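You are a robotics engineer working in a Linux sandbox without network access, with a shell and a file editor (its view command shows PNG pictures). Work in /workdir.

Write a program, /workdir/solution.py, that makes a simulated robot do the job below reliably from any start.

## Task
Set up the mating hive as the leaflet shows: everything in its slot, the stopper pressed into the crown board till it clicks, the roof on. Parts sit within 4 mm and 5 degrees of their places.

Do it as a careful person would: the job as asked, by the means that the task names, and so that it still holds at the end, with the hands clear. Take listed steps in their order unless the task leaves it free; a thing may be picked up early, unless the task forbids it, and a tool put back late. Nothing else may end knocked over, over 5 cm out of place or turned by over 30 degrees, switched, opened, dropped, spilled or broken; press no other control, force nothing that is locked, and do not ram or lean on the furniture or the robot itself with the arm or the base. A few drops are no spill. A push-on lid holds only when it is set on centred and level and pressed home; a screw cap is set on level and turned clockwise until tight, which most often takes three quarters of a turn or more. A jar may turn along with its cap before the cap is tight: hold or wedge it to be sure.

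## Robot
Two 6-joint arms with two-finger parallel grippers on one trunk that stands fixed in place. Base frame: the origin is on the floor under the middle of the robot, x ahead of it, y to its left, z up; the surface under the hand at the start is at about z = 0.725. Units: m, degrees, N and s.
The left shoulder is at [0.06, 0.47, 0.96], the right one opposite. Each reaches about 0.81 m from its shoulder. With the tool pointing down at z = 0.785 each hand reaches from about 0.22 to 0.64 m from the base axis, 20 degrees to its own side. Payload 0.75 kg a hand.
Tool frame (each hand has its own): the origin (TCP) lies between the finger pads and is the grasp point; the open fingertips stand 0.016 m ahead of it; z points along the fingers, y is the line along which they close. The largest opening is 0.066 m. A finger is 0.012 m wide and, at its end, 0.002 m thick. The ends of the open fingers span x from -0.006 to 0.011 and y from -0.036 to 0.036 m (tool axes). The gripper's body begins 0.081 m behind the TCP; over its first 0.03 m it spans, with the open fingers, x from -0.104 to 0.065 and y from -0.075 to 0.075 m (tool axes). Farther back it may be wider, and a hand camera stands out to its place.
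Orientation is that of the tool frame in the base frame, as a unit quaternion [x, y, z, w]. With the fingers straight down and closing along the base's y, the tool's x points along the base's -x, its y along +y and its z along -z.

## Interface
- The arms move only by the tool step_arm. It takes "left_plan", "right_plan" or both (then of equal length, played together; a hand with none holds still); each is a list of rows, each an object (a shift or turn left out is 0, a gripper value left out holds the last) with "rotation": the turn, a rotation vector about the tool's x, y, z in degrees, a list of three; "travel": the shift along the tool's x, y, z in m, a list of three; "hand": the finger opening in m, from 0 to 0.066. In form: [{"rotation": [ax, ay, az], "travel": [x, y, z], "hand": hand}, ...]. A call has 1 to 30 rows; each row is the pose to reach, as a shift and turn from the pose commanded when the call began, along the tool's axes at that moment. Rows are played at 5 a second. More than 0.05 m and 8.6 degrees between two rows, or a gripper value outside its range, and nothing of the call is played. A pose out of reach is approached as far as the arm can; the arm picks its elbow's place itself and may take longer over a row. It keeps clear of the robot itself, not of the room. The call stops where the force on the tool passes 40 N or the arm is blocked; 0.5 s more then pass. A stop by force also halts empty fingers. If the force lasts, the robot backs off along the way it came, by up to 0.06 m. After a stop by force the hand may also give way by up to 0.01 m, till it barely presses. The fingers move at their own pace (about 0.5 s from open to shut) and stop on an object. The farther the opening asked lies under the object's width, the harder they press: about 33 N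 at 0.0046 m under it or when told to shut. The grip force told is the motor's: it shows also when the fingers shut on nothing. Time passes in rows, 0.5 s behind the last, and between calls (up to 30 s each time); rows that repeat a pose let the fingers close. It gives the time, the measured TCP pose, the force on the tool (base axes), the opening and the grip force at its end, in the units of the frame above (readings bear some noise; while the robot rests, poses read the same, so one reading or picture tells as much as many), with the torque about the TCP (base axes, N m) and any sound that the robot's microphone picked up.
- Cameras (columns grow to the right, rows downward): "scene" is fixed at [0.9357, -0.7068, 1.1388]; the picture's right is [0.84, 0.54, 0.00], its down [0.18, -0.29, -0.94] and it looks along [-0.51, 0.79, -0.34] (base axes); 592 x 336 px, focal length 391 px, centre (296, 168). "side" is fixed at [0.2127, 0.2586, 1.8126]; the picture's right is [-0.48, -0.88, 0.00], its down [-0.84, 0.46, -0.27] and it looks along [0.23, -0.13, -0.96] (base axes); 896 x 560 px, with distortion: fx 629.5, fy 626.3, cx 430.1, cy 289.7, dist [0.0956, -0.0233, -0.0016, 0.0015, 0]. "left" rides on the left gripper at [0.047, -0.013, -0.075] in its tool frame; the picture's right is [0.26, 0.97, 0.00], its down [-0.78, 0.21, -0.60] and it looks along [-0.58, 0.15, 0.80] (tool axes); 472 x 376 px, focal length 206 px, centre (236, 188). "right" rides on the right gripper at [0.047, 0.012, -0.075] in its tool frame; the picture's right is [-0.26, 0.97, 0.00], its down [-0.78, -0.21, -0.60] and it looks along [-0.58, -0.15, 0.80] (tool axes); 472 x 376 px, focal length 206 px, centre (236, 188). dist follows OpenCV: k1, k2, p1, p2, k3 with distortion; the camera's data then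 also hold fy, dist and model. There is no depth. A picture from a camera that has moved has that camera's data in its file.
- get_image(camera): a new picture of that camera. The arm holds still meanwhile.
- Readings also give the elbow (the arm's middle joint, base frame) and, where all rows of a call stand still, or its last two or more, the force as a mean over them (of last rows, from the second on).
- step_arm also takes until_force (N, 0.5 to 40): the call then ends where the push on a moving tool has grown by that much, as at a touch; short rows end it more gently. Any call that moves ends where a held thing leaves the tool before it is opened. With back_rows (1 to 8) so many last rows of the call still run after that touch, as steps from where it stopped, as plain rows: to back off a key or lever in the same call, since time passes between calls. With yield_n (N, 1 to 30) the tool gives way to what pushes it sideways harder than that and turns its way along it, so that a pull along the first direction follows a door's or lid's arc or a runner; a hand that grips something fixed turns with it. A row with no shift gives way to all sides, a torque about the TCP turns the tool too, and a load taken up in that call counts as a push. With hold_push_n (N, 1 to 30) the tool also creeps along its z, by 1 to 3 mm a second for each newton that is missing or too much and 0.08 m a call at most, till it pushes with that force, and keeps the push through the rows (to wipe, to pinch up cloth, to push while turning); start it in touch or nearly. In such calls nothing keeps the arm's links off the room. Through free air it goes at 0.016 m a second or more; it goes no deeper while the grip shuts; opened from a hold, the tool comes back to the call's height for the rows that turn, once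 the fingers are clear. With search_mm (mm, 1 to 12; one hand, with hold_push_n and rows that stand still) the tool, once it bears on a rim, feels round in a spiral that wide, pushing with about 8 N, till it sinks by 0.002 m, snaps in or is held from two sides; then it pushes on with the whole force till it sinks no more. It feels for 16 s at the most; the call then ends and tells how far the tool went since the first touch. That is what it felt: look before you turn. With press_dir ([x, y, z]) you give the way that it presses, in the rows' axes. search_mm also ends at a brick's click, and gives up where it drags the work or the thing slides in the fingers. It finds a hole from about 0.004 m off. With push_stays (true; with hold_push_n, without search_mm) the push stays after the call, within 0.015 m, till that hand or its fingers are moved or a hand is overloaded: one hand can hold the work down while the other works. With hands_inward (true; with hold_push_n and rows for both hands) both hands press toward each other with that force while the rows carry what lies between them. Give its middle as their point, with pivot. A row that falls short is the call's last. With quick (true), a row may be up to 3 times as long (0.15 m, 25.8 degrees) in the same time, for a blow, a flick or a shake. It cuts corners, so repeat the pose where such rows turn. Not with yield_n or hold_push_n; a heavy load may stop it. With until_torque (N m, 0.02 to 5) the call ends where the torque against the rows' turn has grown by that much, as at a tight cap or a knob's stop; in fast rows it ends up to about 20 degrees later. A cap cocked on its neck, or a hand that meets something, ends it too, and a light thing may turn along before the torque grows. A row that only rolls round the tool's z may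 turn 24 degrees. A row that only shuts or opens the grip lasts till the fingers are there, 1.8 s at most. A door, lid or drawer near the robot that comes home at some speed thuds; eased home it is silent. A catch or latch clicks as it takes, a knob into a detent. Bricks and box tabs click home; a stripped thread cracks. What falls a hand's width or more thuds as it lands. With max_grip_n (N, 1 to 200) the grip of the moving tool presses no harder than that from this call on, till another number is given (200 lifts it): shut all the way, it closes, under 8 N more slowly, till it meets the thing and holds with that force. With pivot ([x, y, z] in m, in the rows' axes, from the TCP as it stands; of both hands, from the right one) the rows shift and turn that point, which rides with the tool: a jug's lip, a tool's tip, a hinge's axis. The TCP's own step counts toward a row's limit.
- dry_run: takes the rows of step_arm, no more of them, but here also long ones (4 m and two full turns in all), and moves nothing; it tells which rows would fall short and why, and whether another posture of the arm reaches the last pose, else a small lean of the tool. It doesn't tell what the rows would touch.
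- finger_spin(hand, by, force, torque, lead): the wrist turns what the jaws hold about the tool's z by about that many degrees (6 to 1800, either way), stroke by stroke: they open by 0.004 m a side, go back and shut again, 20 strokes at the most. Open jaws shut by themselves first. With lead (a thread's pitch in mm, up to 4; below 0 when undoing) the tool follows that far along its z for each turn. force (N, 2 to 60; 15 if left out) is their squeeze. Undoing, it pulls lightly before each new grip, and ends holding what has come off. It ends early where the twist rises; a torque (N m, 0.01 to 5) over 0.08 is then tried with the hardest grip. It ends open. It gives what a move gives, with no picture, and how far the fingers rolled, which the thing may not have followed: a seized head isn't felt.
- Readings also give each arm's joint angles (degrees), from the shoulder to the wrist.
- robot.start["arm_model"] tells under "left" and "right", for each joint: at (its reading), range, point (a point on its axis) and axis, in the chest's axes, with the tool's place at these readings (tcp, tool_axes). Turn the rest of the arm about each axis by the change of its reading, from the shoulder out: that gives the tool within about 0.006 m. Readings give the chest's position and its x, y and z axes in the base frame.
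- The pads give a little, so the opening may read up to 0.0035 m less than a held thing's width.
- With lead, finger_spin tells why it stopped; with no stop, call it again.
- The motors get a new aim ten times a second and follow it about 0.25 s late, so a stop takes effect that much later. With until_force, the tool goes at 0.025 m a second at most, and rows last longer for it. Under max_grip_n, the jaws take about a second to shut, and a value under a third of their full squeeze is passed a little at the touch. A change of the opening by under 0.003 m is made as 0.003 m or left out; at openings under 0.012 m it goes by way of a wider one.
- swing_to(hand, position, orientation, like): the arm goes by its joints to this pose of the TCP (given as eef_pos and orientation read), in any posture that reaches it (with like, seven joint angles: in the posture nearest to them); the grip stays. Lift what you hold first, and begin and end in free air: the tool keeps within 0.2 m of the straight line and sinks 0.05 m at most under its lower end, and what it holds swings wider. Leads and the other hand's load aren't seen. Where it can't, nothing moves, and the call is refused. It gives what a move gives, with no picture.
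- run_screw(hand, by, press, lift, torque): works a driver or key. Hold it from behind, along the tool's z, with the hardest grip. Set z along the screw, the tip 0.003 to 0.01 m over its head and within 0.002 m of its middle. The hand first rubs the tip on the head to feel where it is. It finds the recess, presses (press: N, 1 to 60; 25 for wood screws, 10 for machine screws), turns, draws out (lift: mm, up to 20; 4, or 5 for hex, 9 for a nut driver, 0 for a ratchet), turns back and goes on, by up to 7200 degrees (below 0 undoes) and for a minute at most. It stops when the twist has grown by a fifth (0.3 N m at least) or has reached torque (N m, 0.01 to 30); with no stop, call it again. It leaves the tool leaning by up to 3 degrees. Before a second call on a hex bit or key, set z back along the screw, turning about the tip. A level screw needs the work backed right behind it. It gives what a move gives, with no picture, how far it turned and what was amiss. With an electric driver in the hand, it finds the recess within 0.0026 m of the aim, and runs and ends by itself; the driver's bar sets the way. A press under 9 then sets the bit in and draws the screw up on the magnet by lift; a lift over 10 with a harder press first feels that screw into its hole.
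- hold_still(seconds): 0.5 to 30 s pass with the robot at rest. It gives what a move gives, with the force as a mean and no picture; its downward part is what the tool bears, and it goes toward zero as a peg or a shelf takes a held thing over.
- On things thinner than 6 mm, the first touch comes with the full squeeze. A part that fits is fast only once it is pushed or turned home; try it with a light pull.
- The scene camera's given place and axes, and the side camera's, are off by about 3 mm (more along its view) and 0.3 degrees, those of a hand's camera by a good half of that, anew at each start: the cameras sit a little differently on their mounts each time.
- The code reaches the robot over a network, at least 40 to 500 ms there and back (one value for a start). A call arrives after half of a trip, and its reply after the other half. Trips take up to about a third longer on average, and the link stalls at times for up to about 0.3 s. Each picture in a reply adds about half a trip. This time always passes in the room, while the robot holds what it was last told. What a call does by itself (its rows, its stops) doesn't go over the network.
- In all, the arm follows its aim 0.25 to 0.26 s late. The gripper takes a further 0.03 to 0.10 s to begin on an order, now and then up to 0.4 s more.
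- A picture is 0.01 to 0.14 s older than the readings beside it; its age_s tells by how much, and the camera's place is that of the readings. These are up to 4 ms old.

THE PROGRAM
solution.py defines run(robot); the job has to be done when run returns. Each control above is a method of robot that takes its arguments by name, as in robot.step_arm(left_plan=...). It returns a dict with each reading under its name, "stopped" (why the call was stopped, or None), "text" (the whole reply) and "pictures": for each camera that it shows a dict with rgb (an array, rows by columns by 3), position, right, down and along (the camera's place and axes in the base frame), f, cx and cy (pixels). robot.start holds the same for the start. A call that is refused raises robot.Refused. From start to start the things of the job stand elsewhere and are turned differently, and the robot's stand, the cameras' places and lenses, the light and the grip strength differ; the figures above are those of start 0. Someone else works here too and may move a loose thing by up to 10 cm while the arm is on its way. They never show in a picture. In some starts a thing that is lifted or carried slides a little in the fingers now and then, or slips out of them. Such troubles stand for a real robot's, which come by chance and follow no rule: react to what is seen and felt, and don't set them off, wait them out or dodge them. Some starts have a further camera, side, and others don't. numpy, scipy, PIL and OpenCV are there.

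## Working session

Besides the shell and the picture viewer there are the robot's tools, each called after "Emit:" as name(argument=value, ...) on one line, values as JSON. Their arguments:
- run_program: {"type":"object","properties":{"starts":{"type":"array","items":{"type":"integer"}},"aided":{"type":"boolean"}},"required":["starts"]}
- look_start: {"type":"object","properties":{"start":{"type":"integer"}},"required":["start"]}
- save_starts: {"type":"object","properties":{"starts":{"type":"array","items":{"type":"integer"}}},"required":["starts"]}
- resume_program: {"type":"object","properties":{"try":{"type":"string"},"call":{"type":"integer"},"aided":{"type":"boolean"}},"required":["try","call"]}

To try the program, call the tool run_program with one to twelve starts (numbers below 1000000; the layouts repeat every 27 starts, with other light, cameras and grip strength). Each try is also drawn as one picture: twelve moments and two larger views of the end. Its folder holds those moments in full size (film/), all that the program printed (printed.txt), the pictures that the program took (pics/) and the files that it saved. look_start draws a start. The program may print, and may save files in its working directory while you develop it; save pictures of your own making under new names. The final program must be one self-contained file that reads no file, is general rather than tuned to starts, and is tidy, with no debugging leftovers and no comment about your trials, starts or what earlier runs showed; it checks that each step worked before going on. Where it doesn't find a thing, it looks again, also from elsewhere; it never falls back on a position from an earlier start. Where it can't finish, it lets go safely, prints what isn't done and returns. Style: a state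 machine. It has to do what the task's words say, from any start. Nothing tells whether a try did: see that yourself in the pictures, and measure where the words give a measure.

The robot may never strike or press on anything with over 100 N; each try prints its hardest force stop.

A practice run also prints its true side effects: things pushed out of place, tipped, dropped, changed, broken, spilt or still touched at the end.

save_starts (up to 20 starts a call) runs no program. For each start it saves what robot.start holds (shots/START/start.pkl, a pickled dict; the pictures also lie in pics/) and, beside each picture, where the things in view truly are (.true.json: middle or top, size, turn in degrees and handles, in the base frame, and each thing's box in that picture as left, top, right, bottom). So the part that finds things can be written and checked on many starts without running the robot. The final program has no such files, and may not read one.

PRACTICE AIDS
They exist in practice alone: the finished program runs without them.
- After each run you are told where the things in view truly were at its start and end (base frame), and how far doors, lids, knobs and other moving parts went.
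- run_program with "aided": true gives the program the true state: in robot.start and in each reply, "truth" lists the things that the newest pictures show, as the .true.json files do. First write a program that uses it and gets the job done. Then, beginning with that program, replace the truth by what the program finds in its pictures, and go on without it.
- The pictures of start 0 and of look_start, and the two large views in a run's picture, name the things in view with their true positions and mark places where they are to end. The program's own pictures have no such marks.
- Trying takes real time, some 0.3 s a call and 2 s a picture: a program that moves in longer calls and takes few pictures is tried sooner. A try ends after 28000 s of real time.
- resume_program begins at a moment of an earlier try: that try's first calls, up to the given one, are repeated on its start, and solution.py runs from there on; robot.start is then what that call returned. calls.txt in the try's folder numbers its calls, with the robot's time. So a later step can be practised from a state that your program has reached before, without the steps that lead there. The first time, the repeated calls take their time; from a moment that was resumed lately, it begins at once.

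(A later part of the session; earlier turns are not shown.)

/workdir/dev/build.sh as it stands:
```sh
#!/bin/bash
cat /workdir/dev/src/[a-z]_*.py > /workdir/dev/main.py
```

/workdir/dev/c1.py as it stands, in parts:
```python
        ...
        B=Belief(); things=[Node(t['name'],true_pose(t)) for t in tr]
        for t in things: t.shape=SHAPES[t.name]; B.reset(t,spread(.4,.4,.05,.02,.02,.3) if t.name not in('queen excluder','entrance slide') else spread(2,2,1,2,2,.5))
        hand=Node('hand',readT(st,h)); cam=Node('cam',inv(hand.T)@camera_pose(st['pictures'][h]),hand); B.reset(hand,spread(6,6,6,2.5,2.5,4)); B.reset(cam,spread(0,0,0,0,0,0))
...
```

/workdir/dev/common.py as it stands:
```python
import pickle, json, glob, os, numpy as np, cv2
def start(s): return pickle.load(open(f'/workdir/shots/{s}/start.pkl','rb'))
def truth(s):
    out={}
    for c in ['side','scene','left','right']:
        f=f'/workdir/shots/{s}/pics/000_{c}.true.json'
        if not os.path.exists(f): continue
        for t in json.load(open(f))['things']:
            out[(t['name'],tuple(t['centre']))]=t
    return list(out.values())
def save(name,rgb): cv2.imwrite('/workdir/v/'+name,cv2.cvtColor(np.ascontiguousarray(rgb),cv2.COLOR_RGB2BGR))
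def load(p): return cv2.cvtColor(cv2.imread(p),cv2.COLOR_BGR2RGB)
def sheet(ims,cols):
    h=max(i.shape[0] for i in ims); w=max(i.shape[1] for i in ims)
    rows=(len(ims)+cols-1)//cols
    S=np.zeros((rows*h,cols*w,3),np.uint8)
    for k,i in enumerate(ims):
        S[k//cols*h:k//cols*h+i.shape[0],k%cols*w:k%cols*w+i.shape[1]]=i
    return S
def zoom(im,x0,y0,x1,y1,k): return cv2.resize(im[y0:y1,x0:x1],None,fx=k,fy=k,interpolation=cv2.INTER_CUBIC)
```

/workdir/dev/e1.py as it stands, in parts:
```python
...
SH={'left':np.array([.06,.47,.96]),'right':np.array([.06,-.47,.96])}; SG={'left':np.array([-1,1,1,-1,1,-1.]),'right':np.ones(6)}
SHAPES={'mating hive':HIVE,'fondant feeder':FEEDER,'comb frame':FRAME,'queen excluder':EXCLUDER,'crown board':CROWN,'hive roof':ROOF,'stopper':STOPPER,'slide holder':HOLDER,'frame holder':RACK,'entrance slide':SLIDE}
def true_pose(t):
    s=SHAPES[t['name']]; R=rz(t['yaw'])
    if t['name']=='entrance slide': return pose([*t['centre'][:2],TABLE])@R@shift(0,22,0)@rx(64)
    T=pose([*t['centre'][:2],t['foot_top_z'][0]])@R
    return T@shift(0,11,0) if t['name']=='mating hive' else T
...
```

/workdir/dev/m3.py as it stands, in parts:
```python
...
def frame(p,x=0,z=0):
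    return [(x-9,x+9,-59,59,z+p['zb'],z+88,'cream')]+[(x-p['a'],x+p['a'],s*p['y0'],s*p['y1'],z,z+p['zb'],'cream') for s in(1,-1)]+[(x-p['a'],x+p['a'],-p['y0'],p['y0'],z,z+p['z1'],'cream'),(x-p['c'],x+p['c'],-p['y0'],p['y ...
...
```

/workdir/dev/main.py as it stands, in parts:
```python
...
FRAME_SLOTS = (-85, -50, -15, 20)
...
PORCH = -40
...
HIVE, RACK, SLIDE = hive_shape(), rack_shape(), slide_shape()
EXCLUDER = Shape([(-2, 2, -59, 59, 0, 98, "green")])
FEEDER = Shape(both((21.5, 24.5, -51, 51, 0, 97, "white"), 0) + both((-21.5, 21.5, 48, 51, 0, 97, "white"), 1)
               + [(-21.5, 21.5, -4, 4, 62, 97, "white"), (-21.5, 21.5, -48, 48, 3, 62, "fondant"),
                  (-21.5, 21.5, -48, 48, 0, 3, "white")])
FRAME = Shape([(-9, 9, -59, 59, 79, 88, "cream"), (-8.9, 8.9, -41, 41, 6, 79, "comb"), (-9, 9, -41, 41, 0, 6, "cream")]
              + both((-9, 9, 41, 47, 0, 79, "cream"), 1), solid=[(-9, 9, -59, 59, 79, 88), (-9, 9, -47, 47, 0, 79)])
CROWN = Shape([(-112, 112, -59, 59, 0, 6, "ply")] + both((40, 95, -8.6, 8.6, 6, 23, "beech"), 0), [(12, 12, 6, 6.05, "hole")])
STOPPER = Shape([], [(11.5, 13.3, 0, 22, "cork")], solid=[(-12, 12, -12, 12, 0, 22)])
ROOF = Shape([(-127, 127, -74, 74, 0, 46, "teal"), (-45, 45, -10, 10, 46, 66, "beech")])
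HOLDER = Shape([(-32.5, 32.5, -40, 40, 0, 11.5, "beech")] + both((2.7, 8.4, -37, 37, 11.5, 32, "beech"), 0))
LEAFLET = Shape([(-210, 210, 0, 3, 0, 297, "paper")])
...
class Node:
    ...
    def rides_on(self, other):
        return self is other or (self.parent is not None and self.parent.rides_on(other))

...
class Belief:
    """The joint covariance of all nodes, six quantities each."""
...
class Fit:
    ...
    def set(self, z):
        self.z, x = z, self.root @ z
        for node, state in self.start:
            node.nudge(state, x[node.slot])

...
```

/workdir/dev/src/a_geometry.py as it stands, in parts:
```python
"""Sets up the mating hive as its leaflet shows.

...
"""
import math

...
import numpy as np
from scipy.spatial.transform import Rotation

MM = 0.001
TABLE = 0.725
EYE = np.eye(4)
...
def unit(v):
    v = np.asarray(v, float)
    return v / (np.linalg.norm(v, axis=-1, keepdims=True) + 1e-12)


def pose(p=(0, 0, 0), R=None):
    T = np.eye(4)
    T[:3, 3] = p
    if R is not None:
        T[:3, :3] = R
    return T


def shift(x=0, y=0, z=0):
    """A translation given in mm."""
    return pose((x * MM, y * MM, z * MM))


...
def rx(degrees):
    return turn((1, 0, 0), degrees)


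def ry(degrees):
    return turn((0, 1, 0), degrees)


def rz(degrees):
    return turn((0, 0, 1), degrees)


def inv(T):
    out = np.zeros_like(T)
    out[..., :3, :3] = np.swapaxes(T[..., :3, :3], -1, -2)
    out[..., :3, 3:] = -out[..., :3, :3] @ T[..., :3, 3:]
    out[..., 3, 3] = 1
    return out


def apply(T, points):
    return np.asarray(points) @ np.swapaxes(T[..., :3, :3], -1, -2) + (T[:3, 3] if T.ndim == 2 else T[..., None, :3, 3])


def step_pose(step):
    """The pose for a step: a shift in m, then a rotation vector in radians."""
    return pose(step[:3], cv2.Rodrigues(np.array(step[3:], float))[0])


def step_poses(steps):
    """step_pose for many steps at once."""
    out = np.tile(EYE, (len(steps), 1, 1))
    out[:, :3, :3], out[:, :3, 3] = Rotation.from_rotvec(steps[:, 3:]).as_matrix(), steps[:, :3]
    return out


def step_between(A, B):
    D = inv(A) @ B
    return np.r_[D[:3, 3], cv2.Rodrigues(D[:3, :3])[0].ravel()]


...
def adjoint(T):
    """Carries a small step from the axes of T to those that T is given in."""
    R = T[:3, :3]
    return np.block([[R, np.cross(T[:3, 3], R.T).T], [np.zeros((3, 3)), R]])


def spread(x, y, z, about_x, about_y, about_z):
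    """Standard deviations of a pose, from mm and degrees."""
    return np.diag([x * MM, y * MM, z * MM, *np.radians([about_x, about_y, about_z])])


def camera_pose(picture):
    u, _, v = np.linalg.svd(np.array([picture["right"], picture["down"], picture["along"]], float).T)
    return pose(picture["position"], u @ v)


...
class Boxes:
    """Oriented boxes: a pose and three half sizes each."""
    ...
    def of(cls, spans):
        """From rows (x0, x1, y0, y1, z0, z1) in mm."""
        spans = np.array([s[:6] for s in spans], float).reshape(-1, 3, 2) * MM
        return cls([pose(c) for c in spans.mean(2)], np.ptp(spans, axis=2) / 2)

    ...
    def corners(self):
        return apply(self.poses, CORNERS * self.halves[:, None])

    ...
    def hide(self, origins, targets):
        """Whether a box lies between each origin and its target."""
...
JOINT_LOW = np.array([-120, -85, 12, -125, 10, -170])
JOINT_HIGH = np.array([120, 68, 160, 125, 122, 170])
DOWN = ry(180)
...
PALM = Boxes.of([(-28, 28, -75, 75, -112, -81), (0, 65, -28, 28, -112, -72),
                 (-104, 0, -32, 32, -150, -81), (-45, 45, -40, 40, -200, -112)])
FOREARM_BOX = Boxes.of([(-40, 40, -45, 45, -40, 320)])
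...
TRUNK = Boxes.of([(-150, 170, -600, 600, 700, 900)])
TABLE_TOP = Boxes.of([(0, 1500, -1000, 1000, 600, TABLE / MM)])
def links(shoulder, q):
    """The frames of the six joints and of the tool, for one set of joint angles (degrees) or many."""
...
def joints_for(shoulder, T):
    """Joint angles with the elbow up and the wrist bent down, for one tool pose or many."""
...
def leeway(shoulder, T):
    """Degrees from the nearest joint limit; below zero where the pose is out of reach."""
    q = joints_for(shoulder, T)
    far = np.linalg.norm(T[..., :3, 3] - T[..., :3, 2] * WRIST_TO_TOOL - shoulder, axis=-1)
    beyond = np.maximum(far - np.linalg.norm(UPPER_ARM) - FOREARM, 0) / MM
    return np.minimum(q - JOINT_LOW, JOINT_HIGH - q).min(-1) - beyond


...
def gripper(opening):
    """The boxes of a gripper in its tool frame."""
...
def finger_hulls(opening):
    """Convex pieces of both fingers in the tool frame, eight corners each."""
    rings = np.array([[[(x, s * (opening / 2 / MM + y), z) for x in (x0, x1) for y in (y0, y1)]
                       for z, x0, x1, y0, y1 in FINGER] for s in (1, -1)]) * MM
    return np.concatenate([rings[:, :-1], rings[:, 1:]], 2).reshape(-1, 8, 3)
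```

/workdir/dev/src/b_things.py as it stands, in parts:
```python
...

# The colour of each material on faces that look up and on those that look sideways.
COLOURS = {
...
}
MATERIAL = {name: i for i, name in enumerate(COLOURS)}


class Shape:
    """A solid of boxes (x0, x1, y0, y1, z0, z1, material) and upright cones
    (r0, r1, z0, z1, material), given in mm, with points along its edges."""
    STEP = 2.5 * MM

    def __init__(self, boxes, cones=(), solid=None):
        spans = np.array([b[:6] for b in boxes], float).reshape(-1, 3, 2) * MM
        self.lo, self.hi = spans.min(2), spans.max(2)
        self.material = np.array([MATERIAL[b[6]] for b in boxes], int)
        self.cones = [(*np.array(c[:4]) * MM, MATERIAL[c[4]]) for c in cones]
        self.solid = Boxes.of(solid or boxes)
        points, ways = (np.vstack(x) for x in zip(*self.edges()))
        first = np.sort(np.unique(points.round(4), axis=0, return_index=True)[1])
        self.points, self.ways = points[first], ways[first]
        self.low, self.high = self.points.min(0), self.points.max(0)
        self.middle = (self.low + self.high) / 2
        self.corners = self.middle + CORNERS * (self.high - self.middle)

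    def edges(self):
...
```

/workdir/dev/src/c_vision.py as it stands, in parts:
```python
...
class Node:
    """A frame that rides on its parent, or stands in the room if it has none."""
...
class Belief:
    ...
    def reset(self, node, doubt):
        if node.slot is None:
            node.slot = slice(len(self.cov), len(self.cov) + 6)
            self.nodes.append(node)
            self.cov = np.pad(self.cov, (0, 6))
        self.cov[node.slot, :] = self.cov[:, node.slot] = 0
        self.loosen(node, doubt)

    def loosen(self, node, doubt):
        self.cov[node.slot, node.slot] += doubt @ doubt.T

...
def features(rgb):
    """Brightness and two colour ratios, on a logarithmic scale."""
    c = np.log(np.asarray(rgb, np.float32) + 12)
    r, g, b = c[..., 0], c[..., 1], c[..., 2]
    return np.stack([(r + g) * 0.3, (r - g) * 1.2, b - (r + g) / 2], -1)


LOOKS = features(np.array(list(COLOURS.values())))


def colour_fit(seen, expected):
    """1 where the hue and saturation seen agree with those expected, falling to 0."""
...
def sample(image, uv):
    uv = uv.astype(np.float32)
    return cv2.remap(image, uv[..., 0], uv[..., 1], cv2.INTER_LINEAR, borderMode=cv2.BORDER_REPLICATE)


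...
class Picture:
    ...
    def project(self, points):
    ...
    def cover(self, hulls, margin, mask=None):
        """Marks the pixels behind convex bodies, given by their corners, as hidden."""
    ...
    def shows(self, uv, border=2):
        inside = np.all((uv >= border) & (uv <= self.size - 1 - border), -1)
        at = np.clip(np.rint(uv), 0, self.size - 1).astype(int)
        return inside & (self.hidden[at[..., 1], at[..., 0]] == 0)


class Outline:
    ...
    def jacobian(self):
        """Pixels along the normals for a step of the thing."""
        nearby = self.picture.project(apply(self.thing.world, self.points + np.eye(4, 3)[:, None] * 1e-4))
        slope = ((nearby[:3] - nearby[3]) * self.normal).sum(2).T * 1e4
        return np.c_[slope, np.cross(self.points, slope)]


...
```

```bash
cd /workdir/dev/src; python3 - <<'E'
s=open('b_things.py').read()
old=s[s.index('# The colour of each'):s.index('MATERIAL = ')]
new='''# Brightness, redness and blueness (see features) of each material beyond those of the table,
# on faces that look up and on faces that look sideways.
COLOURS = {
    "table": ((0, 0, 0), (0, 0, 0)),
    "yellow": ((0.58, 0.12, -0.7), (0.3, 0.28, -1.05)),
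    "pine": ((0.37, 0.19, -0.35), (0.25, 0.28, -0.5)),
    "ply": ((0.47, 0.28, -0.48), (0.1, 0.38, -0.6)),
    "beech": ((0.33, 0.3, -0.44), (0, 0.36, -0.55)),
    "walnut": ((0, 0.29, -0.37), (-0.2, 0.39, -0.57)),
    "cream": ((0.55, 0.11, -0.25), (0.28, 0.23, -0.42)),
    "comb": ((0.1, 0.45, -0.87), (0.02, 0.45, -0.87)),
    "cork": ((0.44, 0.28, -0.47), (0.05, 0.34, -0.53)),
    "white": ((0.63, 0.04, -0.03), (0.36, 0.08, -0.14)),
    "paper": ((0.65, 0.04, -0.04), (0.6, 0.04, -0.04)),
    "fondant": ((0.35, 0.07, -0.24), (0.35, 0.07, -0.24)),
    "green": ((0.15, -0.45, -0.22), (-0.18, -0.35, -0.3)),
    "red": ((0.25, 1.16, -0.56), (0.05, 1.23, -0.63)),
    "teal": ((0.06, -0.43, 0.18), (-0.21, -0.36, 0.11)),
    "dark": ((-0.32, 0.13, -0.17), (-0.36, 0.16, -0.24)),
    "hole": ((-0.09, 0.09, -0.11), (-0.09, 0.09, -0.11)),
}
TABLE_LOOK = np.array([2.72, -0.04, 0.03])
LOOKS = TABLE_LOOK + np.array(list(COLOURS.values()))
'''
s=s.replace(old,new)
s=s.replace('''        self.corners = self.middle + CORNERS * (self.high - self.middle)
''','''        self.materials = {*self.material, *(c[4] for c in self.cones)} - {MATERIAL["dark"], MATERIAL["hole"]}
        self.hull = outermost(self.points if cones and not boxes else self.solid.corners().reshape(-1, 3))
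''')
s=s.replace('''class Shape:''','''def outermost(points):
    """The few points that span most of the convex hull."""
    ways = np.vstack([CORNERS * weights for weights in ((1, 1, 1), (4, 1, 1), (1, 4, 1), (1, 1, 4))])
    return points[np.unique((points @ ways.T).argmax(0))]


class Shape:''')
open('b_things.py','w').write(s)
s=open('c_vision.py').read()
s=s.replace('''LOOKS = features(np.array(list(COLOURS.values())))


''','')
open('c_vision.py','w').write(s)
E
cat > d_search.py <<'E'


# ------------------------------------------------------------------ searching by colour

FIELD = np.array([(0.16, -0.64), (0.82, 0.64)])


def table_look(picture):
    """The features of the bare table in this picture."""
    x, y = np.meshgrid(np.linspace(0.25, 0.65, 50), np.linspace(-0.55, 0.55, 120))
    points = np.c_[x.ravel(), y.ravel(), np.full(x.size, TABLE)]
    uv = picture.project(points)
    seen = sample(picture.features, uv[None])[0][picture.shows(uv)]
    seen = seen[np.all(np.abs(seen - TABLE_LOOK) < (0.42, 0.17, 0.2), 1)]
    return np.median(seen, 0) if len(seen) > 100 else TABLE_LOOK


def likeness(picture, materials):
    """For each pixel, from 0 to 1, how much it looks like one of the materials."""
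    seen = picture.features - (table_look(picture) - TABLE_LOOK).astype(np.float32)
    best = np.zeros(seen.shape[:2], np.float32)
    for look in [*(x for m in materials for x in (*LOOKS[m], LOOKS[m].mean(0))), TABLE_LOOK]:
        strength = np.linalg.norm(look[1:] - TABLE_LOOK[1:])
        width = np.array([0.2, 0.06 + 0.12 * strength, 0.07 + 0.15 * strength], np.float32)
        like = 1 / (1 + (((seen - look.astype(np.float32)) / width) ** 2).sum(-1) / 4) ** 3
        if look is TABLE_LOOK:
            return best / (best + like + 0.08)
        best = np.maximum(best, like)


class Hunt:
    """Finds poses at which the outline of a convex body is filled with its colours, and no more."""
    WAYS = np.array([(math.cos(a), math.sin(a)) for a in np.arange(0.2, 2 * math.pi, math.pi / 6)], np.float32)

    def __init__(self, pictures, hull, materials, others, rng):
        self.hull, self.rng, self.views = hull, rng, []
        self.middle = (hull.min(0) + hull.max(0)) / 2
        for picture in pictures:
            hidden = picture.hidden.copy()
            for other in others:
                picture.cover(apply(other.world, other.shape.hull)[None], 1, hidden)
            self.views.append((picture, np.pad((likeness(picture, materials) - 0.4) * (hidden == 0), 1)))

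    def score(self, poses):
        total = np.zeros(len(poses))
        for picture, like in self.views:
            middle = apply(poses, self.middle[None])[:, 0]
            ahead = (middle - picture.camera.world[:3, 3]) @ picture.camera.world[:3, 2] > 0.08
            i = np.flatnonzero(ahead & (np.abs(picture.project(middle) - picture.size / 2) < picture.size * 0.6).all(1))
            uv = picture.project(apply(poses[i], self.hull)).astype(np.float32)
            rim = np.take_along_axis(uv, (uv @ self.WAYS.T).argmax(1)[..., None], 1)
            rim = np.concatenate([rim, (rim + np.roll(rim, 1, 1)) / 2, (rim + 3 * np.roll(rim, 1, 1)) / 4], 1)
            centre = rim.mean(1, keepdims=True)
            out = rim - centre
            band = unit(out) * (2 + 0.06 * np.linalg.norm(out, axis=2, keepdims=True))
            for weight, at in ((0.4, centre + out * 0.45), (0.6, rim - band), (-0.8, rim + 1.3 * band)):
                at = np.clip(at + 1.5, 0, picture.size + 1).astype(int)
                total[i] += weight * like[at[..., 1], at[..., 0]].mean(1)
        return total

    def stand(self, places, turns):
        """Poses with the middle over x, y and the lowest corner at z."""
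        poses = np.tile(EYE, (len(places), 1, 1))
        poses[:, :3, :3] = turns
        poses[:, :3, 3] = places - np.c_[(turns @ self.middle)[:, :2], (turns[:, 2] @ self.hull.T).min(1)]
        return poses

    def best(self, rests, tumbled=False, count=3, draws=7000):
        """The likeliest poses, resting on the table in one of the given ways or lying anyhow."""
        rng = self.rng
        places = np.c_[rng.uniform(*FIELD, (draws, 2)), np.full(draws, TABLE)]
        turns = Rotation.from_rotvec(rng.uniform(-math.pi, math.pi, (draws, 1)) * (0, 0, 1)).as_matrix()
        turns = turns @ np.array(rests)[rng.integers(len(rests), size=draws), :3, :3]
        keep = np.argsort(-self.score(self.stand(places, turns)))[:40]
        places, turns = places[keep], turns[keep]
        free = np.array([1, 1, tumbled, tumbled, tumbled, 1])
        for size in (1, 1, 0.5, 0.5, 0.25, 0.12) + (0.5, 0.25, 0.12) * tumbled:
            steps = rng.normal(size=(len(places), 30, 6)) * free * size * (0.014, 0.014, 0.008, 0.4, 0.4, 0.4)
            steps[:, 0] = 0
            near = (places[:, None] + steps[..., :3]).reshape(-1, 3)
            near[:, 2] = np.maximum(near[:, 2], TABLE)
            turned = Rotation.from_rotvec(steps[..., 3:].reshape(-1, 3)).as_matrix() @ np.repeat(turns, 30, 0)
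            scores = self.score(self.stand(near, turned)).reshape(-1, 30)
            keep = scores.argmax(1) + 30 * np.arange(len(places))
            places, turns, scores = near[keep], turned[keep], scores.max(1)
        poses, out = self.stand(places, turns), []
        for k in np.argsort(-scores):
            if len(out) < count and scores[k] > max(0.15, 0.6 * scores.max()) and not any(self.same(poses[k], T) for T in out):
                out.append(poses[k])
        return out

    def same(self, A, B):
        apart = np.linalg.norm(apply(A, self.hull)[:, None] - apply(B, self.hull), axis=2)
        return apart.min(1).mean() < 0.008 + 0.06 * np.ptp(self.hull, axis=0).max()
E
cat > e_arm.py <<'E'


# ------------------------------------------------------------------ the arms

class Trouble(Exception):
    """A step did not work out."""


# Degrees by which each joint rests off its command: by weight (SAG) and, against its last
# motion, by friction (DRAG). Columns: constant, then per metre of lever of elbow, wrist, hand.
SAG = np.array([(0, 0, 0, 0), (0.164, 1.54, -0.06, 1.535), (-0.103, 0, 0.51, 1.2),
                (0, 0, 0, 6.04), (0.047, 0, 0, 1.77), (0, 0, 0, 0)])
DRAG = np.array([(0.15, 0, 0, 0), (0.052, 0.39, 0.06, 1.285), (0.27, 0, 0.07, 0.425),
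                 (0.13, 0, 0, 0), (0.153, 0, 0, 0.43), (0.13, 0, 0, 0)])
HAND_MASS = 0.5
WIDE = 0.066


class Sight(Node):
    """A hand's camera as it stood at given joint readings."""

    def __init__(self, arm):
        self.arm, self.read, self.basis_of, self.cached = arm, arm.read, (None, None), None

    @property
    def world(self):
        arm = self.arm
        if self.basis_of[0] is not arm.error or self.basis_of[1] is not arm.camera.T:
            self.basis_of = arm.error, arm.camera.T
            self.cached = links(arm.shoulder, self.read + arm.error)[-1] @ arm.camera.T
        return self.cached

    def sway(self, size):
        arm, M = self.arm, np.zeros((6, size))
        M[:, arm.slot] = adjoint(inv(arm.camera.T)) @ jacobian(arm.shoulder, self.read + arm.error)
        M[:, arm.camera.slot] = np.eye(6)
        return M


class Arm(Node):
    """An arm's tool frame. Its uncertain quantities are the errors of the joint readings."""

    def __init__(self, side, robot, belief, call):
        super().__init__(side)
        self.belief, self.call = belief, call
        self.mirror = 1 if side == "left" else -1
        self.signs = np.array([-self.mirror, 1, 1, -self.mirror, 1, -self.mirror])
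        self.shoulder = np.array([0.06, 0.47 * self.mirror, 0.96])
        self.home = np.array([-15.0 * self.mirror, -15, 100, 0, 90, 0])
        self.error, self.read, self.way, self.bias = np.zeros(6), None, np.ones(6), np.zeros((2, 6))
        self.load, self.mass, self.opening = None, 0, WIDE
        belief.reset(self, np.diag(np.radians([1.2, 1.2, 1.2, 3, 2.2, 3])))
        self.sense(robot.start)
        self.aim, self.aim_is_exact = self.T, False
        self.camera = Node(side + " camera", inv(self.T) @ camera_pose(robot.start["pictures"][side]), self)
        belief.reset(self.camera, spread(1.3, 1.3, 2.5, 0.2, 0.2, 0.2))

    @property
    def q(self):
        return self.read + self.error

    def state(self):
        return self.error

    def nudge(self, state, step):
        self.error = state + np.degrees(step)
        self.T = links(self.shoulder, self.q)[-1]

    def basis(self):
        return jacobian(self.shoulder, self.q)

    def sense(self, reply):
        """Takes the readings in; the tool's pose refines the rounded joint angles."""
        q = np.delete(reply[self.name + "_joint angles"], 2) * self.signs
        told = pose(reply[self.name + "_eef_pos"], Rotation.from_quat(reply[self.name + "_orientation"]).as_matrix())
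        weight = 1 / np.array([5e-5] * 3 + [6e-4] * 3)
        A = np.vstack([jacobian(self.shoulder, q) * weight[:, None], np.eye(6) / 5e-4])
        off = np.r_[step_between(links(self.shoulder, q)[-1], told) * weight, np.zeros(6)]
        q = q + np.degrees(np.linalg.lstsq(A, off, rcond=None)[0])
        if self.read is not None:
            moved = np.abs(q - self.read)
            self.belief.loosen(self, np.diag(np.radians(0.013 * np.sqrt(moved + moved.mean()))))
        self.read, self.width = q, reply[self.name + "_width"]
        self.force = np.array(reply[self.name + "_ft_force"])
        self.nudge(self.error, np.zeros(6))

    def hand(self):
        """The boxes of the gripper and of what it holds, in the tool frame."""
        boxes = gripper(self.width)
        return boxes + self.load.shape.solid.moved(self.load.T) if self.load else boxes

    def boxes(self, q=None):
        frames = links(self.shoulder, self.q if q is None else q)
        return gripper(self.width).moved(frames[6]) + FOREARM_BOX.moved(frames[2]) + UPPER_ARM_BOX.moved(frames[1])

    def droop(self, path, ways):
        """How far the joints will rest off their commands along a path."""
        frames = links(self.shoulder, path)
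        origins, axes = frames[:, :6, :3, 3], (frames[:, :6, :3, :3] @ JOINT_AXES[:, :, None])[..., 0]

        def lever(frame, point):
            return (np.cross(apply(frames[:, frame], [point]) - origins, (0, 0, -1)) * axes).sum(2)

        hand = lever(6, (0, 0, -0.1))
        if self.load:
            hand += self.mass / HAND_MASS * lever(6, apply(self.load.T, self.load.shape.middle))
        levers = np.stack([lever(2, (0, 0, 0)), lever(4, (0, 0, 0)), hand], 2)
        drag = DRAG[:, 0] + np.abs((levers * DRAG[:, 1:]).sum(2))
        return SAG[:, 0] + (levers * SAG[:, 1:]).sum(2) - ways * drag + np.where(ways > 0, *self.bias)

    def follow(self, path, learn=0.0):
        """Plays joint angles, one set a row, making up for sag and friction."""
        ways, turning = [], self.q
        for q in path:
            onward = (q - turning) * self.way
            self.way = np.where(onward < -0.02, -self.way, self.way)
            turning = np.where((onward > 0) | (onward < -0.02), q, turning)
            ways.append(self.way)
        path, ways = np.vstack([self.q, path, path[-1]]), np.array([ways[0], *ways, ways[-1]])
        reply = self.play(links(self.shoulder, path - self.error - self.droop(path, ways))[:, -1])
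        miss = np.clip(self.q - path[-1], -1.5, 1.5)
        self.bias += learn * miss * np.where([self.way > 0, self.way < 0], 1, 0.4)
        return reply

    def play(self, poses):
        rows = []
        for A, B in zip([self.aim, *poses], poses):
            step = step_between(A, B)
            n = int(max(np.linalg.norm(step[:3]) / 0.046, np.linalg.norm(step[3:]) / 0.14)) + 1
            rows += [A @ step_pose(step * (k + 1) / n) for k in range(n)]
        for chunk in np.array_split(rows, math.ceil(len(rows) / 28)):
            steps = [step_between(self.aim, T) for T in chunk]
            plan = [{"travel": s[:3].tolist(), "rotation": np.degrees(s[3:]).tolist()} for s in steps]
            reply = self.call("step_arm", **{self.name + "_plan": plan})
            self.aim = chunk[-1]
            if reply["stopped"]:
                self.aim_is_exact = False
                self.aim = links(self.shoulder, self.read - self.droop(self.q[None], 0 * self.way[None])[0])[-1]
                raise Trouble(f"the {self.name} arm was stopped: {reply['stopped']}")
        return reply

    def take_aim(self):
        """Makes the commanded pose known exactly. The tool has to be in free air."""
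        if not self.aim_is_exact:
            q = self.read - self.droop(self.q[None], self.way[None])[0] + 0.5 * self.way
            T = links(self.shoulder, q)[-1]
            self.call("swing_to", hand=self.name, position=T[:3, 3].tolist(),
                      orientation=Rotation.from_matrix(T[:3, :3]).as_quat().tolist(),
                      like=np.insert(q * self.signs, 2, 0).tolist())
            self.aim, self.aim_is_exact = T, True

    def glide(self, goal, pace=0.012, learn=0.5):
        """Moves the tool along a straight line, easing off at the end."""
        step = step_between(self.T, goal)
        n = int(max(np.linalg.norm(step[:3]) / pace, np.linalg.norm(step[3:]) / 0.08)) + 3
        share = 1 - (1 - np.arange(1, n + 1) / n) ** 1.7
        poses = self.T @ step_poses(step * share[:, None])
        if leeway(self.shoulder, poses).min() < min(-2, leeway(self.shoulder, self.T) - 1):
            raise Trouble(f"the {self.name} arm cannot reach there")
        return self.follow(joints_for(self.shoulder, poses), learn)

    def miss(self, goal, point=(0, 0, 0)):
        """Metres by which a point on the tool is off its goal, plus 40 mm for each radian."""
        step = step_between(goal @ pose(point), self.T @ pose(point))
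        return np.linalg.norm(step[:3]) + 0.04 * np.linalg.norm(step[3:])

    def settle(self, goal, within=0.7 * MM, point=(0, 0, 0)):
        for _ in range(5):
            if self.miss(goal, point) > within:
                self.glide(goal, learn=0.7)

    def grip(self, opening):
        self.opening = opening
        return self.call("step_arm", **{self.name + "_plan": [{"hand": float(opening)}] * 3})

    def picture(self, other):
        picture = Picture(self.call("get_image", camera=self.name)["pictures"][self.name], Sight(self))
        picture.cover(apply(self.T, finger_hulls(self.width)), 3)
        picture.cover(apply(other.T, finger_hulls(other.width)), 3)
        picture.cover(other.boxes().corners()[-6:], 2)
        return picture
E
```

```text
(no output)
```

```bash
cd /workdir/dev/src; sed -i 's/^JOINT_LOW = .*/JOINT_LOW = np.array([-120, -85, 22, -125, 10, -170])/; s/^import math$/import math\nfrom collections import namedtuple/' a_geometry.py
cat > f_parts.py <<'E'


# ------------------------------------------------------------------ grips and places

Grip = namedtuple("Grip", "T width opening cost final")
PAD = shift(3, 0, 6)
BACK_OFF = 40
HALF_TURN = (EYE, rz(180))


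def pinches(point, across, width, slack, tilts=range(-60, 61, 10), cost=0.0, final=True, toward=(0, 0, -1)):
    """Grips that pinch a point (mm) across a direction, each tilted about that direction."""
    return [Grip(pose(np.array(point) * MM, np.c_[np.cross(y, toward), y, toward]) @ ry(tilt) @ inv(PAD),
                 width * MM, (width + slack) * MM, cost + (tilt / 45) ** 2, final)
            for y in (unit(across), -unit(across)) for tilt in tilts]


def grip_gaps(grips, at, room, far=0.01):
    """The least gap to the room of the open gripper, on its way into each grip of a thing at a pose."""
    poses, openings = np.array([g.T for g in grips]), np.array([g.opening for g in grips])
    way = np.array([shift(z=-back) for back in (0, BACK_OFF / 2, BACK_OFF)])
    gaps = np.zeros(len(grips))
    for opening in set(openings):
        same = openings == opening
        gaps[same] = gripper(opening).gaps(at @ poses[same, None] @ way, room, far).reshape(-1, len(way)).min(1)
    return gaps


class Thing(Node):
    """A thing on the table. turns: poses of it with much the same outline. rests: the ways it lies."""

    def __init__(self, name, shape, turns=(EYE,), rests=(EYE,), grips=(), mass=0.0):
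        super().__init__(name)
        self.shape, self.turns, self.rests, self.mass, self.known = shape, turns, rests, mass, False
        self.grips = [g for g, gap in zip(grips, grip_gaps(grips, EYE, shape.solid)) if gap > 0.2 * MM] if grips else []

    def boxes(self):
        return self.shape.solid.moved(self.world)

    def centre(self):
        return apply(self.world, self.shape.middle)


class Part(Thing):
    """A thing that goes into the hive. goals: its right poses there. stops: where it is lined up
    on its way in, as shifts from the goal along the hive's axes."""

    def __init__(self, name, shape, place, alike, stops, **more):
        super().__init__(name, shape, **more)
        self.goals = [shift(*place) @ T for T in alike]
        self.stops = [shift(*stop) for stop in stops]
        self.placed = False


def above(*heights):
    return [(0, 0, h) for h in heights]


X, Y, Z = np.eye(3)


def make_slide():
    middle = shift(0, 1.7, 28)
    turns = [middle @ ry(a) @ rz(b) @ inv(middle) for a in (0, 90, 180, 270) for b in (0, 180)]
    grips = pinches((0, -10, 48), X, 16, 14, range(-30, 31, 10), toward=unit((0, 1, -1)))
    for height in (28, 38):
        grips += pinches((0, 1.7, height), X, 50, 16, range(-75, 76, 15), 0.3, False, toward=-Y)
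    return Part("entrance slide", SLIDE, (PORCH, -70.4, 12), [EYE], [(0, -25, 60), (0, -4, 38), (0, 0, 36)],
                turns=turns, rests=(rx(64), rx(-90)), grips=grips, mass=0.015)


def make_parts():
    """The parts in the leaflet's order."""
    excluder = Part("queen excluder", EXCLUDER, (46, 0, 12), HALF_TURN, above(125, 109, 102), mass=0.03,
                    grips=[g for y in (-20, 0, 20) for g in pinches((0, y, 85), X, 4, 18, cost=abs(y) / 30)])
    feeder = Part("fondant feeder", FEEDER, (79.5, 0, 12), HALF_TURN, above(125, 109, 102, 91), mass=0.15,
                  grips=pinches((0, 0, 85), Y, 8, 24))
    bar = [g for y in (-20, 0, 20) for g in pinches((0, y, 84), X, 18, 14, cost=abs(y) / 30)]
    frames = [Part(f"comb frame {k + 1}", FRAME, (x, 0, 23), HALF_TURN, above(112, 98, 20, 12), grips=bar, mass=0.04)
              for k, x in enumerate(FRAME_SLOTS)]
    handles = [g for x in (-1, 1) for g in pinches((51 * x, 0, 18), Y, 17, 20) + pinches((67.5 * x, 0, 18), X, 55, 11, cost=1)]
    crown = Part("crown board", CROWN, (0, 0, 112), HALF_TURN, above(30, 9), grips=handles, mass=0.09)
    around = [rz(a) for a in range(0, 360, 30)]
    stopper = Part("stopper", STOPPER, (0, 0, 112), around, above(35, 10), mass=0.005,
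                   grips=[g for T in around[:6] for g in pinches((0, 0, 19), T[:3, 0], 26, 20, range(-45, 46, 15))])
    roof = Part("hive roof", ROOF, (0, 0, 100), HALF_TURN, above(55, 40, 22), grips=pinches((0, 0, 58), Y, 20, 20), mass=0.2)
    return [make_slide(), excluder, feeder, *frames, crown, stopper, roof]


def make_hive():
    walls = [g for y in (-59, 59) for g in pinches((0, y, 80), Y, 14, 24, range(-45, 46, 15))]
    return Thing("mating hive", HIVE, HALF_TURN, grips=walls, mass=0.65)
E
cat > g_plan.py <<'E'


# ------------------------------------------------------------------ planning

Plan = namedtuple("Plan", "cost arm grip placer final goal")
RISE = 100
FAR_SIDE = Boxes.of([(800, 1000, -1000, 1000, 700, 1050)])


def strain(arm, poses):
    """A cost for coming near the arm's limits at any of the poses along the third axis from the end."""
    least = leeway(arm.shoulder, poses).min(-1)
    return np.where(least < 4, np.inf, (np.maximum(20 - least, 0) / 10) ** 2)


def squeeze(gaps):
    """A cost for narrow gaps."""
    return np.where(gaps < 0.8 * MM, np.inf, (np.maximum(0.007 - gaps, 0) / 0.004) ** 2)


def between(a, b, degrees=4.0):
    """Joint angles from just after a to b."""
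    n = int(np.abs(b - a).max() / degrees) + 1
    return a + (b - a) * np.linspace(0, 1, n + 1)[1:, None]


class Planner:
    def __init__(self, arms, hive, things, rng):
        self.arms, self.hive, self.things, self.rng = arms, hive, things, rng

    def other(self, arm):
        return self.arms[arm is self.arms[0]]

    def room(self, *without):
        """The boxes of the furniture and of all known things but those that ride on the given ones."""
        room = TABLE_TOP + TRUNK + FAR_SIDE
        for thing in self.things:
            if thing.known and not any(thing.rides_on(w) for w in without):
                room += thing.boxes()
        return room

    def route(self, arm, goal):
        """Joint angles that lead to the goal clear of everything, or None."""
        room, hand = self.room(arm) + self.other(arm).boxes(), arm.hand()

        def measure(path):
            frames = links(arm.shoulder, path)
            return np.minimum(hand.gaps(frames[:, 6], room), FOREARM_BOX.gaps(frames[:, 2], room)), frames[:, 6]

        end_gaps, ends = measure(np.array([arm.q, goal]))
        if end_gaps[1] < 0.002:
            return None

        def free(a, b):
            gaps, poses = measure(between(a, b, 1.5))
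            away = np.linalg.norm(poses[:, None, :3, 3] - ends[:, :3, 3], axis=2)
            return np.all(gaps >= np.minimum((end_gaps - 0.003 + 0.25 * away).min(1), 0.03))

        vias = np.array([pose(unit((arm.shoulder - T[:3, 3]) * (1, 1, 0)) * inward + Z * up) @ T
                         for T in ends for up in (0.05, 0.11, 0.18) for inward in (0, 0.07)])
        nodes = np.vstack([arm.q, goal, arm.home, joints_for(arm.shoulder, vias)[leeway(arm.shoulder, vias) > 0]])
        for _ in range(3):
            chain = shortest_chain(nodes, free)
            if chain:
                return [nodes[k] for k in chain]
            more = nodes[self.rng.integers(len(nodes), size=60)] + self.rng.normal(size=(60, 6)) * (15, 12, 15, 20, 15, 30)
            more = np.clip(more, JOINT_LOW, JOINT_HIGH)
            nodes = np.vstack([nodes, more[measure(more)[0] > 0.035][:15]])
        return None

    def viewpoint(self, arm, targets, focus, room, distances=(0.16, 0.21, 0.27, 0.35)):
        """The tool pose from which the camera best measures the targets, given as (shape, pose)."""
        ways = np.array([rz(a) @ ry(tilt) @ DOWN for a in range(0, 360, 15) for tilt in (12, 27, 42, 57)])
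        offsets = np.array([shift(z=-d / MM) @ rz(roll) @ rx(-20) for d in distances for roll in range(0, 360, 45)])
        tools = (pose(focus) @ ways[:, None] @ offsets @ inv(arm.camera.T)).reshape(-1, 4, 4)
        tools = np.vstack([arm.T[None], self.rng.permutation(tools[leeway(arm.shoulder, tools) > 8])[:500]])
        q = joints_for(arm.shoulder, tools)
        clear = np.minimum(gripper(WIDE).gaps(tools, room), FOREARM_BOX.gaps(links(arm.shoulder, q)[:, 2], room)) > 0.035
        tools, q = tools[clear][:200], q[clear][:200]
        if not len(tools):
            return None
        cost = 0.15 * (np.abs(q - arm.q).max(1) > 1) + 0.002 * np.abs(q - arm.q).max(1)
        for shape, T in targets:
            near = np.argsort(np.linalg.norm(apply(T, shape.points) - focus, axis=1) * self.rng.uniform(0.3, 1, len(shape.points)))
            some = self.rng.permutation(near[:max(70, len(near) // 2)])[:70]
            points, along = apply(T, shape.points[some]), shape.ways[some] @ T[:3, :3].T
            cost += [self.vagueness(arm, tool, points, along, focus, room) for tool in tools]
        return tools[np.argmin(cost)]

    @staticmethod
    def vagueness(arm, tool, points, along, focus, room):
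        """The logarithm of the error left after seeing these edge points from a tool pose."""
        camera = tool @ arm.camera.T
        local, eye = apply(inv(camera), points), camera[:3, 3]
        seen = (np.abs(local[:, :2]) < local[:, 2:] * (1.05, 0.82)).all(1)
        seen &= ~room.hide(eye[None], points) & ~OPEN_FINGERS.hide(arm.camera.T[None, :3, 3], apply(inv(tool), points))
        ray = points[seen] - eye
        normal = np.cross(unit(ray), along[seen]) / np.linalg.norm(ray, axis=1, keepdims=True)
        J = np.c_[normal, np.cross(points[seen] - focus, normal) / 0.06]
        return 0.5 * math.log(np.trace(np.linalg.inv(J.T @ J + 0.5 * np.eye(6))))

    def pick_costs(self, thing, grips, rise=RISE):
        """For each arm and grip, the cost of taking the thing from where it is."""
        poses = thing.world @ np.array([g.T for g in grips])
        way = np.stack([poses, poses @ shift(z=-BACK_OFF), shift(z=rise) @ poses], 1)
        cost = squeeze(grip_gaps(grips, thing.world, self.room(thing))) + [g.cost for g in grips]
        return np.array([strain(arm, way) + cost for arm in self.arms])

    def place_costs(self, part, hives, room=None):
        """For each hive pose, arm, goal and grip, the cost of seating the part."""
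        final = np.flatnonzero([g.final for g in part.grips])
        grips = [part.grips[k] for k in final]
        poses = np.array(part.goals)[:, None] @ np.array([g.T for g in grips])
        way = hives[:, None, None, None] @ np.stack([poses, poses @ shift(z=-BACK_OFF), part.stops[0] @ poses], 2)
        room = HIVE.solid if room is None else HIVE.solid + room.moved(inv(hives[0]))
        cost = np.array([squeeze(grip_gaps(grips, goal, room)) for goal in part.goals])
        out = np.full((len(hives), 2, len(part.goals), len(part.grips)), np.inf)
        out[..., final] = np.stack([strain(arm, way) + cost for arm in self.arms], 1)
        return out

    def plan(self, part):
        """The cheapest way to take the part and seat it, with one arm or from hand to hand."""
        pick = self.pick_costs(part, part.grips)
        place = self.place_costs(part, self.hive.world[None], self.room(part, self.hive))[0]
        total = pick[:, None] + place
        a, goal, g = np.unravel_index(total.argmin(), total.shape)
        best = Plan(total.min(), self.arms[a], part.grips[g], self.arms[a], part.grips[g], part.goals[goal])
        place = place + [g.cost for g in part.grips]
        total = pick[:, :, None] + place.min(1)[::-1, None] + HANDOVER_COST
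        for k in np.argsort(total, axis=None)[:400]:
            a, g, f = np.unravel_index(k, total.shape)
            if total[a, g, f] >= best.cost:
                break
            if both_fit(part.grips[g], part.grips[f]) and self.meeting(self.arms[a], part.grips[g].T, part.grips[f].T) is not None:
                goal = part.goals[place[1 - a, :, f].argmin()]
                return Plan(total[a, g, f], self.arms[a], part.grips[g], self.arms[1 - a], part.grips[f], goal)
        return best

    def meeting(self, giver, held, taken):
        """A pose of a part in the air at which both arms reach their grips on it, or None."""
        taker, room = self.other(giver), self.room(giver)
        poses = step_poses(np.c_[np.random.default_rng(0).uniform((0.3, -0.06, 0.93), (0.46, 0.06, 1.08), (3000, 3)), np.zeros((3000, 3))])
        poses[:, :3, :3] = Rotation.random(3000, random_state=0).as_matrix()
        back = np.array([EYE, shift(z=-2 * BACK_OFF)])
        least = np.minimum(leeway(giver.shoulder, poses[:, None] @ held @ back), leeway(taker.shoulder, poses[:, None] @ taken @ back)).min(1)
        for k in np.argsort(-least)[:min(20, (least > 10).sum())]:
            one, two = (arm.boxes(joints_for(arm.shoulder, poses[k] @ T)) for arm, T in ((giver, held), (taker, taken)))
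            elbows = Boxes(one.poses[-2:], one.halves[-2:]), Boxes(two.poses[-2:], two.halves[-2:])
            if min(one.gaps(EYE, room + elbows[1]), two.gaps(EYE, room + elbows[0])) > 0.035:
                return poses[k]
        return None


HANDOVER_COST = 6
OPEN_FINGERS = Boxes(gripper(WIDE).poses[:-len(PALM.poses)], gripper(WIDE).halves[:-len(PALM.poses)])


def both_fit(one, two):
    """Whether one hand can come into its grip, and the other leave its own, without their touching."""
    return all(grip_gaps([a], EYE, gripper(b.width).moved(b.T))[0] > 0.003 for a, b in ((one, two), (two, one)))


def shortest_chain(nodes, free):
    """The shortest way from the first node to the second along free edges, which are tried lazily."""
    length = np.linalg.norm((nodes[:, None] - nodes) * (1, 1, 1, 0.4, 0.5, 0.2), axis=2) + 5
    tried = set()
    while True:
        cost, before = dijkstra(length, indices=0, return_predecessors=True)
        if np.isinf(cost[1]):
            return None
        chain = [1]
        while chain[0]:
            chain.insert(0, before[chain[0]])
        for a, b in zip(chain, chain[1:]):
            if (a, b) not in tried and not free(nodes[a], nodes[b]):
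                length[a, b] = length[b, a] = np.inf
                break
            tried.add((a, b))
        else:
            return chain
E
sed -i 's/^from scipy.spatial.transform import Rotation/from scipy.sparse.csgraph import dijkstra\nfrom scipy.spatial.transform import Rotation/' a_geometry.py
cd ..; ./build.sh
cat > world.py <<'E'
import sys; sys.path.insert(0,'/workdir/dev')
from main import *
from common import truth, start, save, sheet
import time
np.set_printoptions(precision=2,suppress=True,linewidth=200)
NAMES={'mating hive':HIVE,'fondant feeder':FEEDER,'comb frame':FRAME,'queen excluder':EXCLUDER,'crown board':CROWN,'hive roof':ROOF,'stopper':STOPPER,'slide holder':HOLDER,'frame holder':RACK,'entrance slide':SLIDE,'leaflet':LEAFLET}
def true_pose(t):
    R=rz(t['yaw'])
    if t['name']=='entrance slide':
        if abs(t['tilt']-64)<2: return pose([*t['centre'][:2],TABLE])@R@shift(0,22,0)@rx(64)
        return pose(t['centre'])@R@rx(t['tilt'])@shift(0,7.3,-28)
    if t['name']=='leaflet': return pose([*t['centre'][:2],TABLE])@R@shift(0,-96,0)@rx(-28)
    T=pose([*t['centre'][:2],t['foot_top_z'][0]])@R
    return T@shift(0,11,0) if t['name']=='mating hive' else T
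class FakeRobot:
    def __init__(s,k): s.start=start(k)
def layout(k):
    tr={}
    for kk in (k+27,k):
        if kk<40:
            for t in truth(kk):
                if t['name'] in NAMES and not any(np.linalg.norm(np.subtract(t['centre'],u['centre']))<.015 for u in tr.get(t['name'],[])): tr.setdefault(t['name'],[]).append(t)
    return tr
def true_world(k):
    B=Belief(); r=FakeRobot(k); arms=[Arm(s,r,B,None) for s in('left','right')]
    hive=make_hive(); parts=make_parts(); things=[hive,*parts,Thing('frame holder',RACK),Thing('slide holder',HOLDER),Thing('leaflet',LEAFLET)]
    tr=layout(k)
    for t in things:
        n=t.name if not t.name.startswith('comb') else 'comb frame'
        if tr.get(n): t.T=true_pose(tr[n].pop(0)); t.known=True
    return Planner(arms,hive,things,np.random.default_rng(0)),parts
E
cat > p1.py <<'E'
from world import *
for k in range(27):
    P,parts=true_world(k); t0=time.time(); out=[]
    for p in parts:
        if not p.known: out.append('  ??  '); continue
        pc=P.pick_costs(p,p.grips).min(1); pl=P.plan(p); out.append('%s%4.1f/%4.1f%s'%('LR'[pc.argmin()],pc.min(),pl.cost,'h' if pl.arm is not pl.placer else pl.arm.name[0])); p.known=False
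    print('%2d'%k,P.hive.T[:2,3],' '.join(out),'%.1fs'%(time.time()-t0))
print([len(p.grips) for p in parts],len(P.hive.grips))
E
python3 p1.py
```

```text
 0 [0.52 0.13] L inf/ infl R 0.0/ infl R 0.0/ 1.1l R 2.5/ infl R 0.7/ 9.3h R 0.2/ infl R 0.1/ infl L 0.0/ 0.0l R 0.0/ infl L 0.0/ 0.0l 1.6s
 1 [ 0.54 -0.01] R 2.4/ infl R 0.0/ infl R 0.0/ infl R 0.1/ infl R 0.0/ 0.5r R 0.0/ 0.8r R 0.0/ 1.9r L 0.2/ 0.4l R 0.0/ 0.6r L 0.0/ 0.8l 0.4s
 2 [0.47 0.13] R 0.4/ 8.1h R 0.0/ infl L 0.0/ 0.2l R 0.3/ infl R 0.1/ infl R 0.0/ infl R 0.0/ infl L 0.0/ 0.0l R 0.0/ 3.2r L 0.1/ 0.1l 1.4s
 3 [0.4  0.11] R 1.8/ infl R 0.0/ infl R 0.0/ 0.2l R 0.2/ infl R 0.1/ 0.6r R 0.0/ 1.3r R 0.0/ 3.3r L 0.0/ 0.0l R 0.0/ 0.7r L 0.0/ 0.0l 0.7s
 4 [0.4  0.05] L inf/ infl R 0.0/ 0.2r R 0.0/ 0.3r R 0.0/ infl R 0.0/ 2.3r R 0.0/ 0.6r R 0.0/ 0.2r L 0.0/ 0.0l R 0.0/ 0.3r L 0.0/ 0.0l 0.4s
 5 [0.51 0.04] L inf/ infl R 0.0/ 3.8r R 0.0/ infl R 0.2/ infl R 0.1/ infl R 0.0/ infl R 0.0/ 3.0r L 0.4/ 0.5l R 0.0/ 1.0r L 0.0/ 0.4l 0.9s
 6 [0.35 0.06] R 0.9/ infl R 0.0/ infl R 1.1/ infl R 0.0/ infl R 0.0/ 0.1r R 0.0/ 0.3r R 0.0/ 1.4r L 0.0/ 0.0l R 0.0/ 0.1r L 0.0/ 0.0l 0.7s
 7 [0.4  0.01] R 0.4/ 6.9h R 0.0/ 0.0r R 0.0/ 0.0r R 0.0/ infl R 0.0/ 0.2r R 0.0/ 0.3r R 0.0/ 0.0r L 0.0/ 0.0l R 0.8/ 0.8r L 0.0/ 0.0l 0.4s
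 8 [0.38 0.13] R 0.3/ 7.3h R 0.0/ 2.1r R 0.0/ 0.0l R 0.1/ infl R 0.0/ 5.5l R 0.0/ infl R 0.0/ 2.3r L 0.0/ 0.0l R 0.0/ 1.0r L 0.3/ 0.3l 0.6s
 9 [0.48 0.1 ] L 2.6/ infl R 0.0/ infl R 0.0/ infl R 0.2/ infl R 0.1/ infl R 0.1/ infl R 0.0/ infl L 0.0/ 0.0l R 0.1/ 1.9r L 0.0/ 0.0l 1.5s
10 [0.37 0.06] L inf/ infl R 0.0/ infl R 0.0/ infl R 0.0/ infl R 0.0/ 0.2r R 0.0/ 1.0r R 0.0/ infl L 0.0/ 0.0l R 0.6/ 0.6r L 0.0/ 0.0l 1.0s
11 [0.46 0.03] L inf/ infl R 0.0/ 2.2r R 0.0/ 0.3r R 0.1/ infl R 0.0/ infl R 0.0/ infl R 0.0/ infl L 0.2/ 0.2l R 0.0/ 0.4r L 0.0/ 0.2l 1.1s
12 [0.53 0.08] R 1.4/ infl R 0.0/12.1h R 0.0/ infl R 0.2/ infl R 0.1/ infl R 0.2/ infl R 0.0/ infl L 0.1/ 0.2l R 0.0/ 2.4r L 0.0/ 0.3l 1.3s
13 [0.37 0.07] L inf/ infl R 0.0/ 0.2r R 0.0/ 0.0r R 0.0/ infl R 0.0/ infl R 0.0/ infl R 0.0/ 0.9r L 0.0/ 0.0l R 0.6/ 0.6r L 0.0/ 0.0l 0.9s
14 [ 0.48 -0.04] R 0.7/ 7.3h R 0.0/ 0.0r R 0.0/ 0.0r R 0.0/ infl R 0.0/ 1.6r R 0.0/ 0.9r R 0.0/ 0.2r L 1.6/ 2.0l R 0.0/ 0.1r L 0.0/ 0.8l 0.4s
15 [0.46 0.02] R 0.3/ 6.8h R 0.0/ 0.2r R 0.0/ 2.1r R 0.0/ infl R 0.0/ 3.4r R 0.0/ 1.3r R 0.0/ 0.7r L 0.1/ 0.2l R 0.0/ 0.4r L 0.0/ 0.2l 0.4s
16 [0.46 0.16] R 0.3/ 6.8h R 0.0/ infl L 0.0/ 0.0l R 0.2/ infl R 0.0/ infl R 0.0/ infl R 0.0/ infl L 0.0/ 0.0l R 0.0/ infl L 0.1/ 0.1l 1.8s
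17 [ 0.37 -0.05] R 0.3/ 6.8h R 0.0/ 0.0r R 0.0/ 0.0r R 0.0/ infl R 0.0/ 0.1r R 0.0/ 0.0r R 0.0/ 0.0r L 0.0/ 0.4l R 0.2/ 0.2r L 0.0/ 1.0l 0.5s
18 [0.34 0.1 ] R 0.4/ 8.8h R 0.0/ 0.3r R 0.0/ 0.3r R 0.0/ infl R 0.0/ infl R 0.0/ 4.8r R 0.0/ 1.3r L 0.0/ 0.0l R 0.5/ 0.5r L 0.0/ 0.0l 0.8s
19 [0.39 0.02] R 0.3/ infl R 0.0/ 0.2r R 0.0/ infl R 0.0/ infl R 0.0/ 0.1r R 0.0/ 0.1r R 0.0/ 0.2r L 0.0/ 0.0l R 0.1/ 0.1r L 0.0/ 0.0l 0.5s
20 [0.41 0.11] R 0.7/ 7.6h R 0.0/ 3.7r R 0.0/ 0.2l R 0.0/ infl R 0.0/ infl R 0.0/ infl R 0.0/ infl L 0.0/ 0.0l R 0.0/ 1.1r L 0.0/ 0.0l 1.2s
21 [0.44 0.  ] R 2.5/ infl R 0.0/ infl R 0.0/ infl R 0.0/ infl R 0.0/ 0.1r R 0.0/ infl R 0.0/ infl L 0.0/ 0.6l R 0.1/ 0.1r L 0.0/ 1.2l 1.2s
22 [0.48 0.1 ] R 1.6/ infl R 0.0/ infl R 0.0/ infl R 1.0/ infl R 0.4/ infl R 0.2/ infl R 0.0/ infl L 1.1/ 1.1l R 0.0/ 1.3r L 0.0/ 0.0l 1.5s
23 [ 0.42 -0.02] R 1.2/ 8.0h R 0.0/ 0.0r R 0.0/ 0.0r R 0.0/ infl R 0.0/ 3.0r R 0.0/ 0.3r R 0.0/ 0.0r L 0.0/ 0.0l R 0.0/ 0.1r L 0.0/ 0.2l 0.4s
24 [0.43 0.02] R 0.3/ infl R 0.0/ 1.3r R 0.0/ infl R 0.0/ infl R 0.0/ 0.1r R 0.0/ 0.2r R 0.0/ 0.9r L 0.0/ 0.0l R 0.0/ 0.1r L 0.0/ 0.0l 0.4s
25 [0.4  0.01] R 0.7/ 7.3h R 0.0/ 0.1r R 0.2/ 0.8r R 0.0/ infl R 0.0/ 0.5r R 0.0/ 0.2r R 0.0/ 0.0r L 0.0/ 0.0l R 0.1/ 0.1r L 0.0/ 0.0l 0.4s
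26 [ 0.49 -0.02] R 1.5/ infl R 0.0/ infl L 0.0/ 2.2l R 0.0/ infl R 0.0/ 0.1r R 0.0/ 0.3r R 0.0/ 2.0r L 1.2/ 1.3l R 0.0/ 0.2r L 0.0/ 0.8l 0.6s
[48, 78, 10, 78, 78, 78, 78, 94, 84, 20] 12
```

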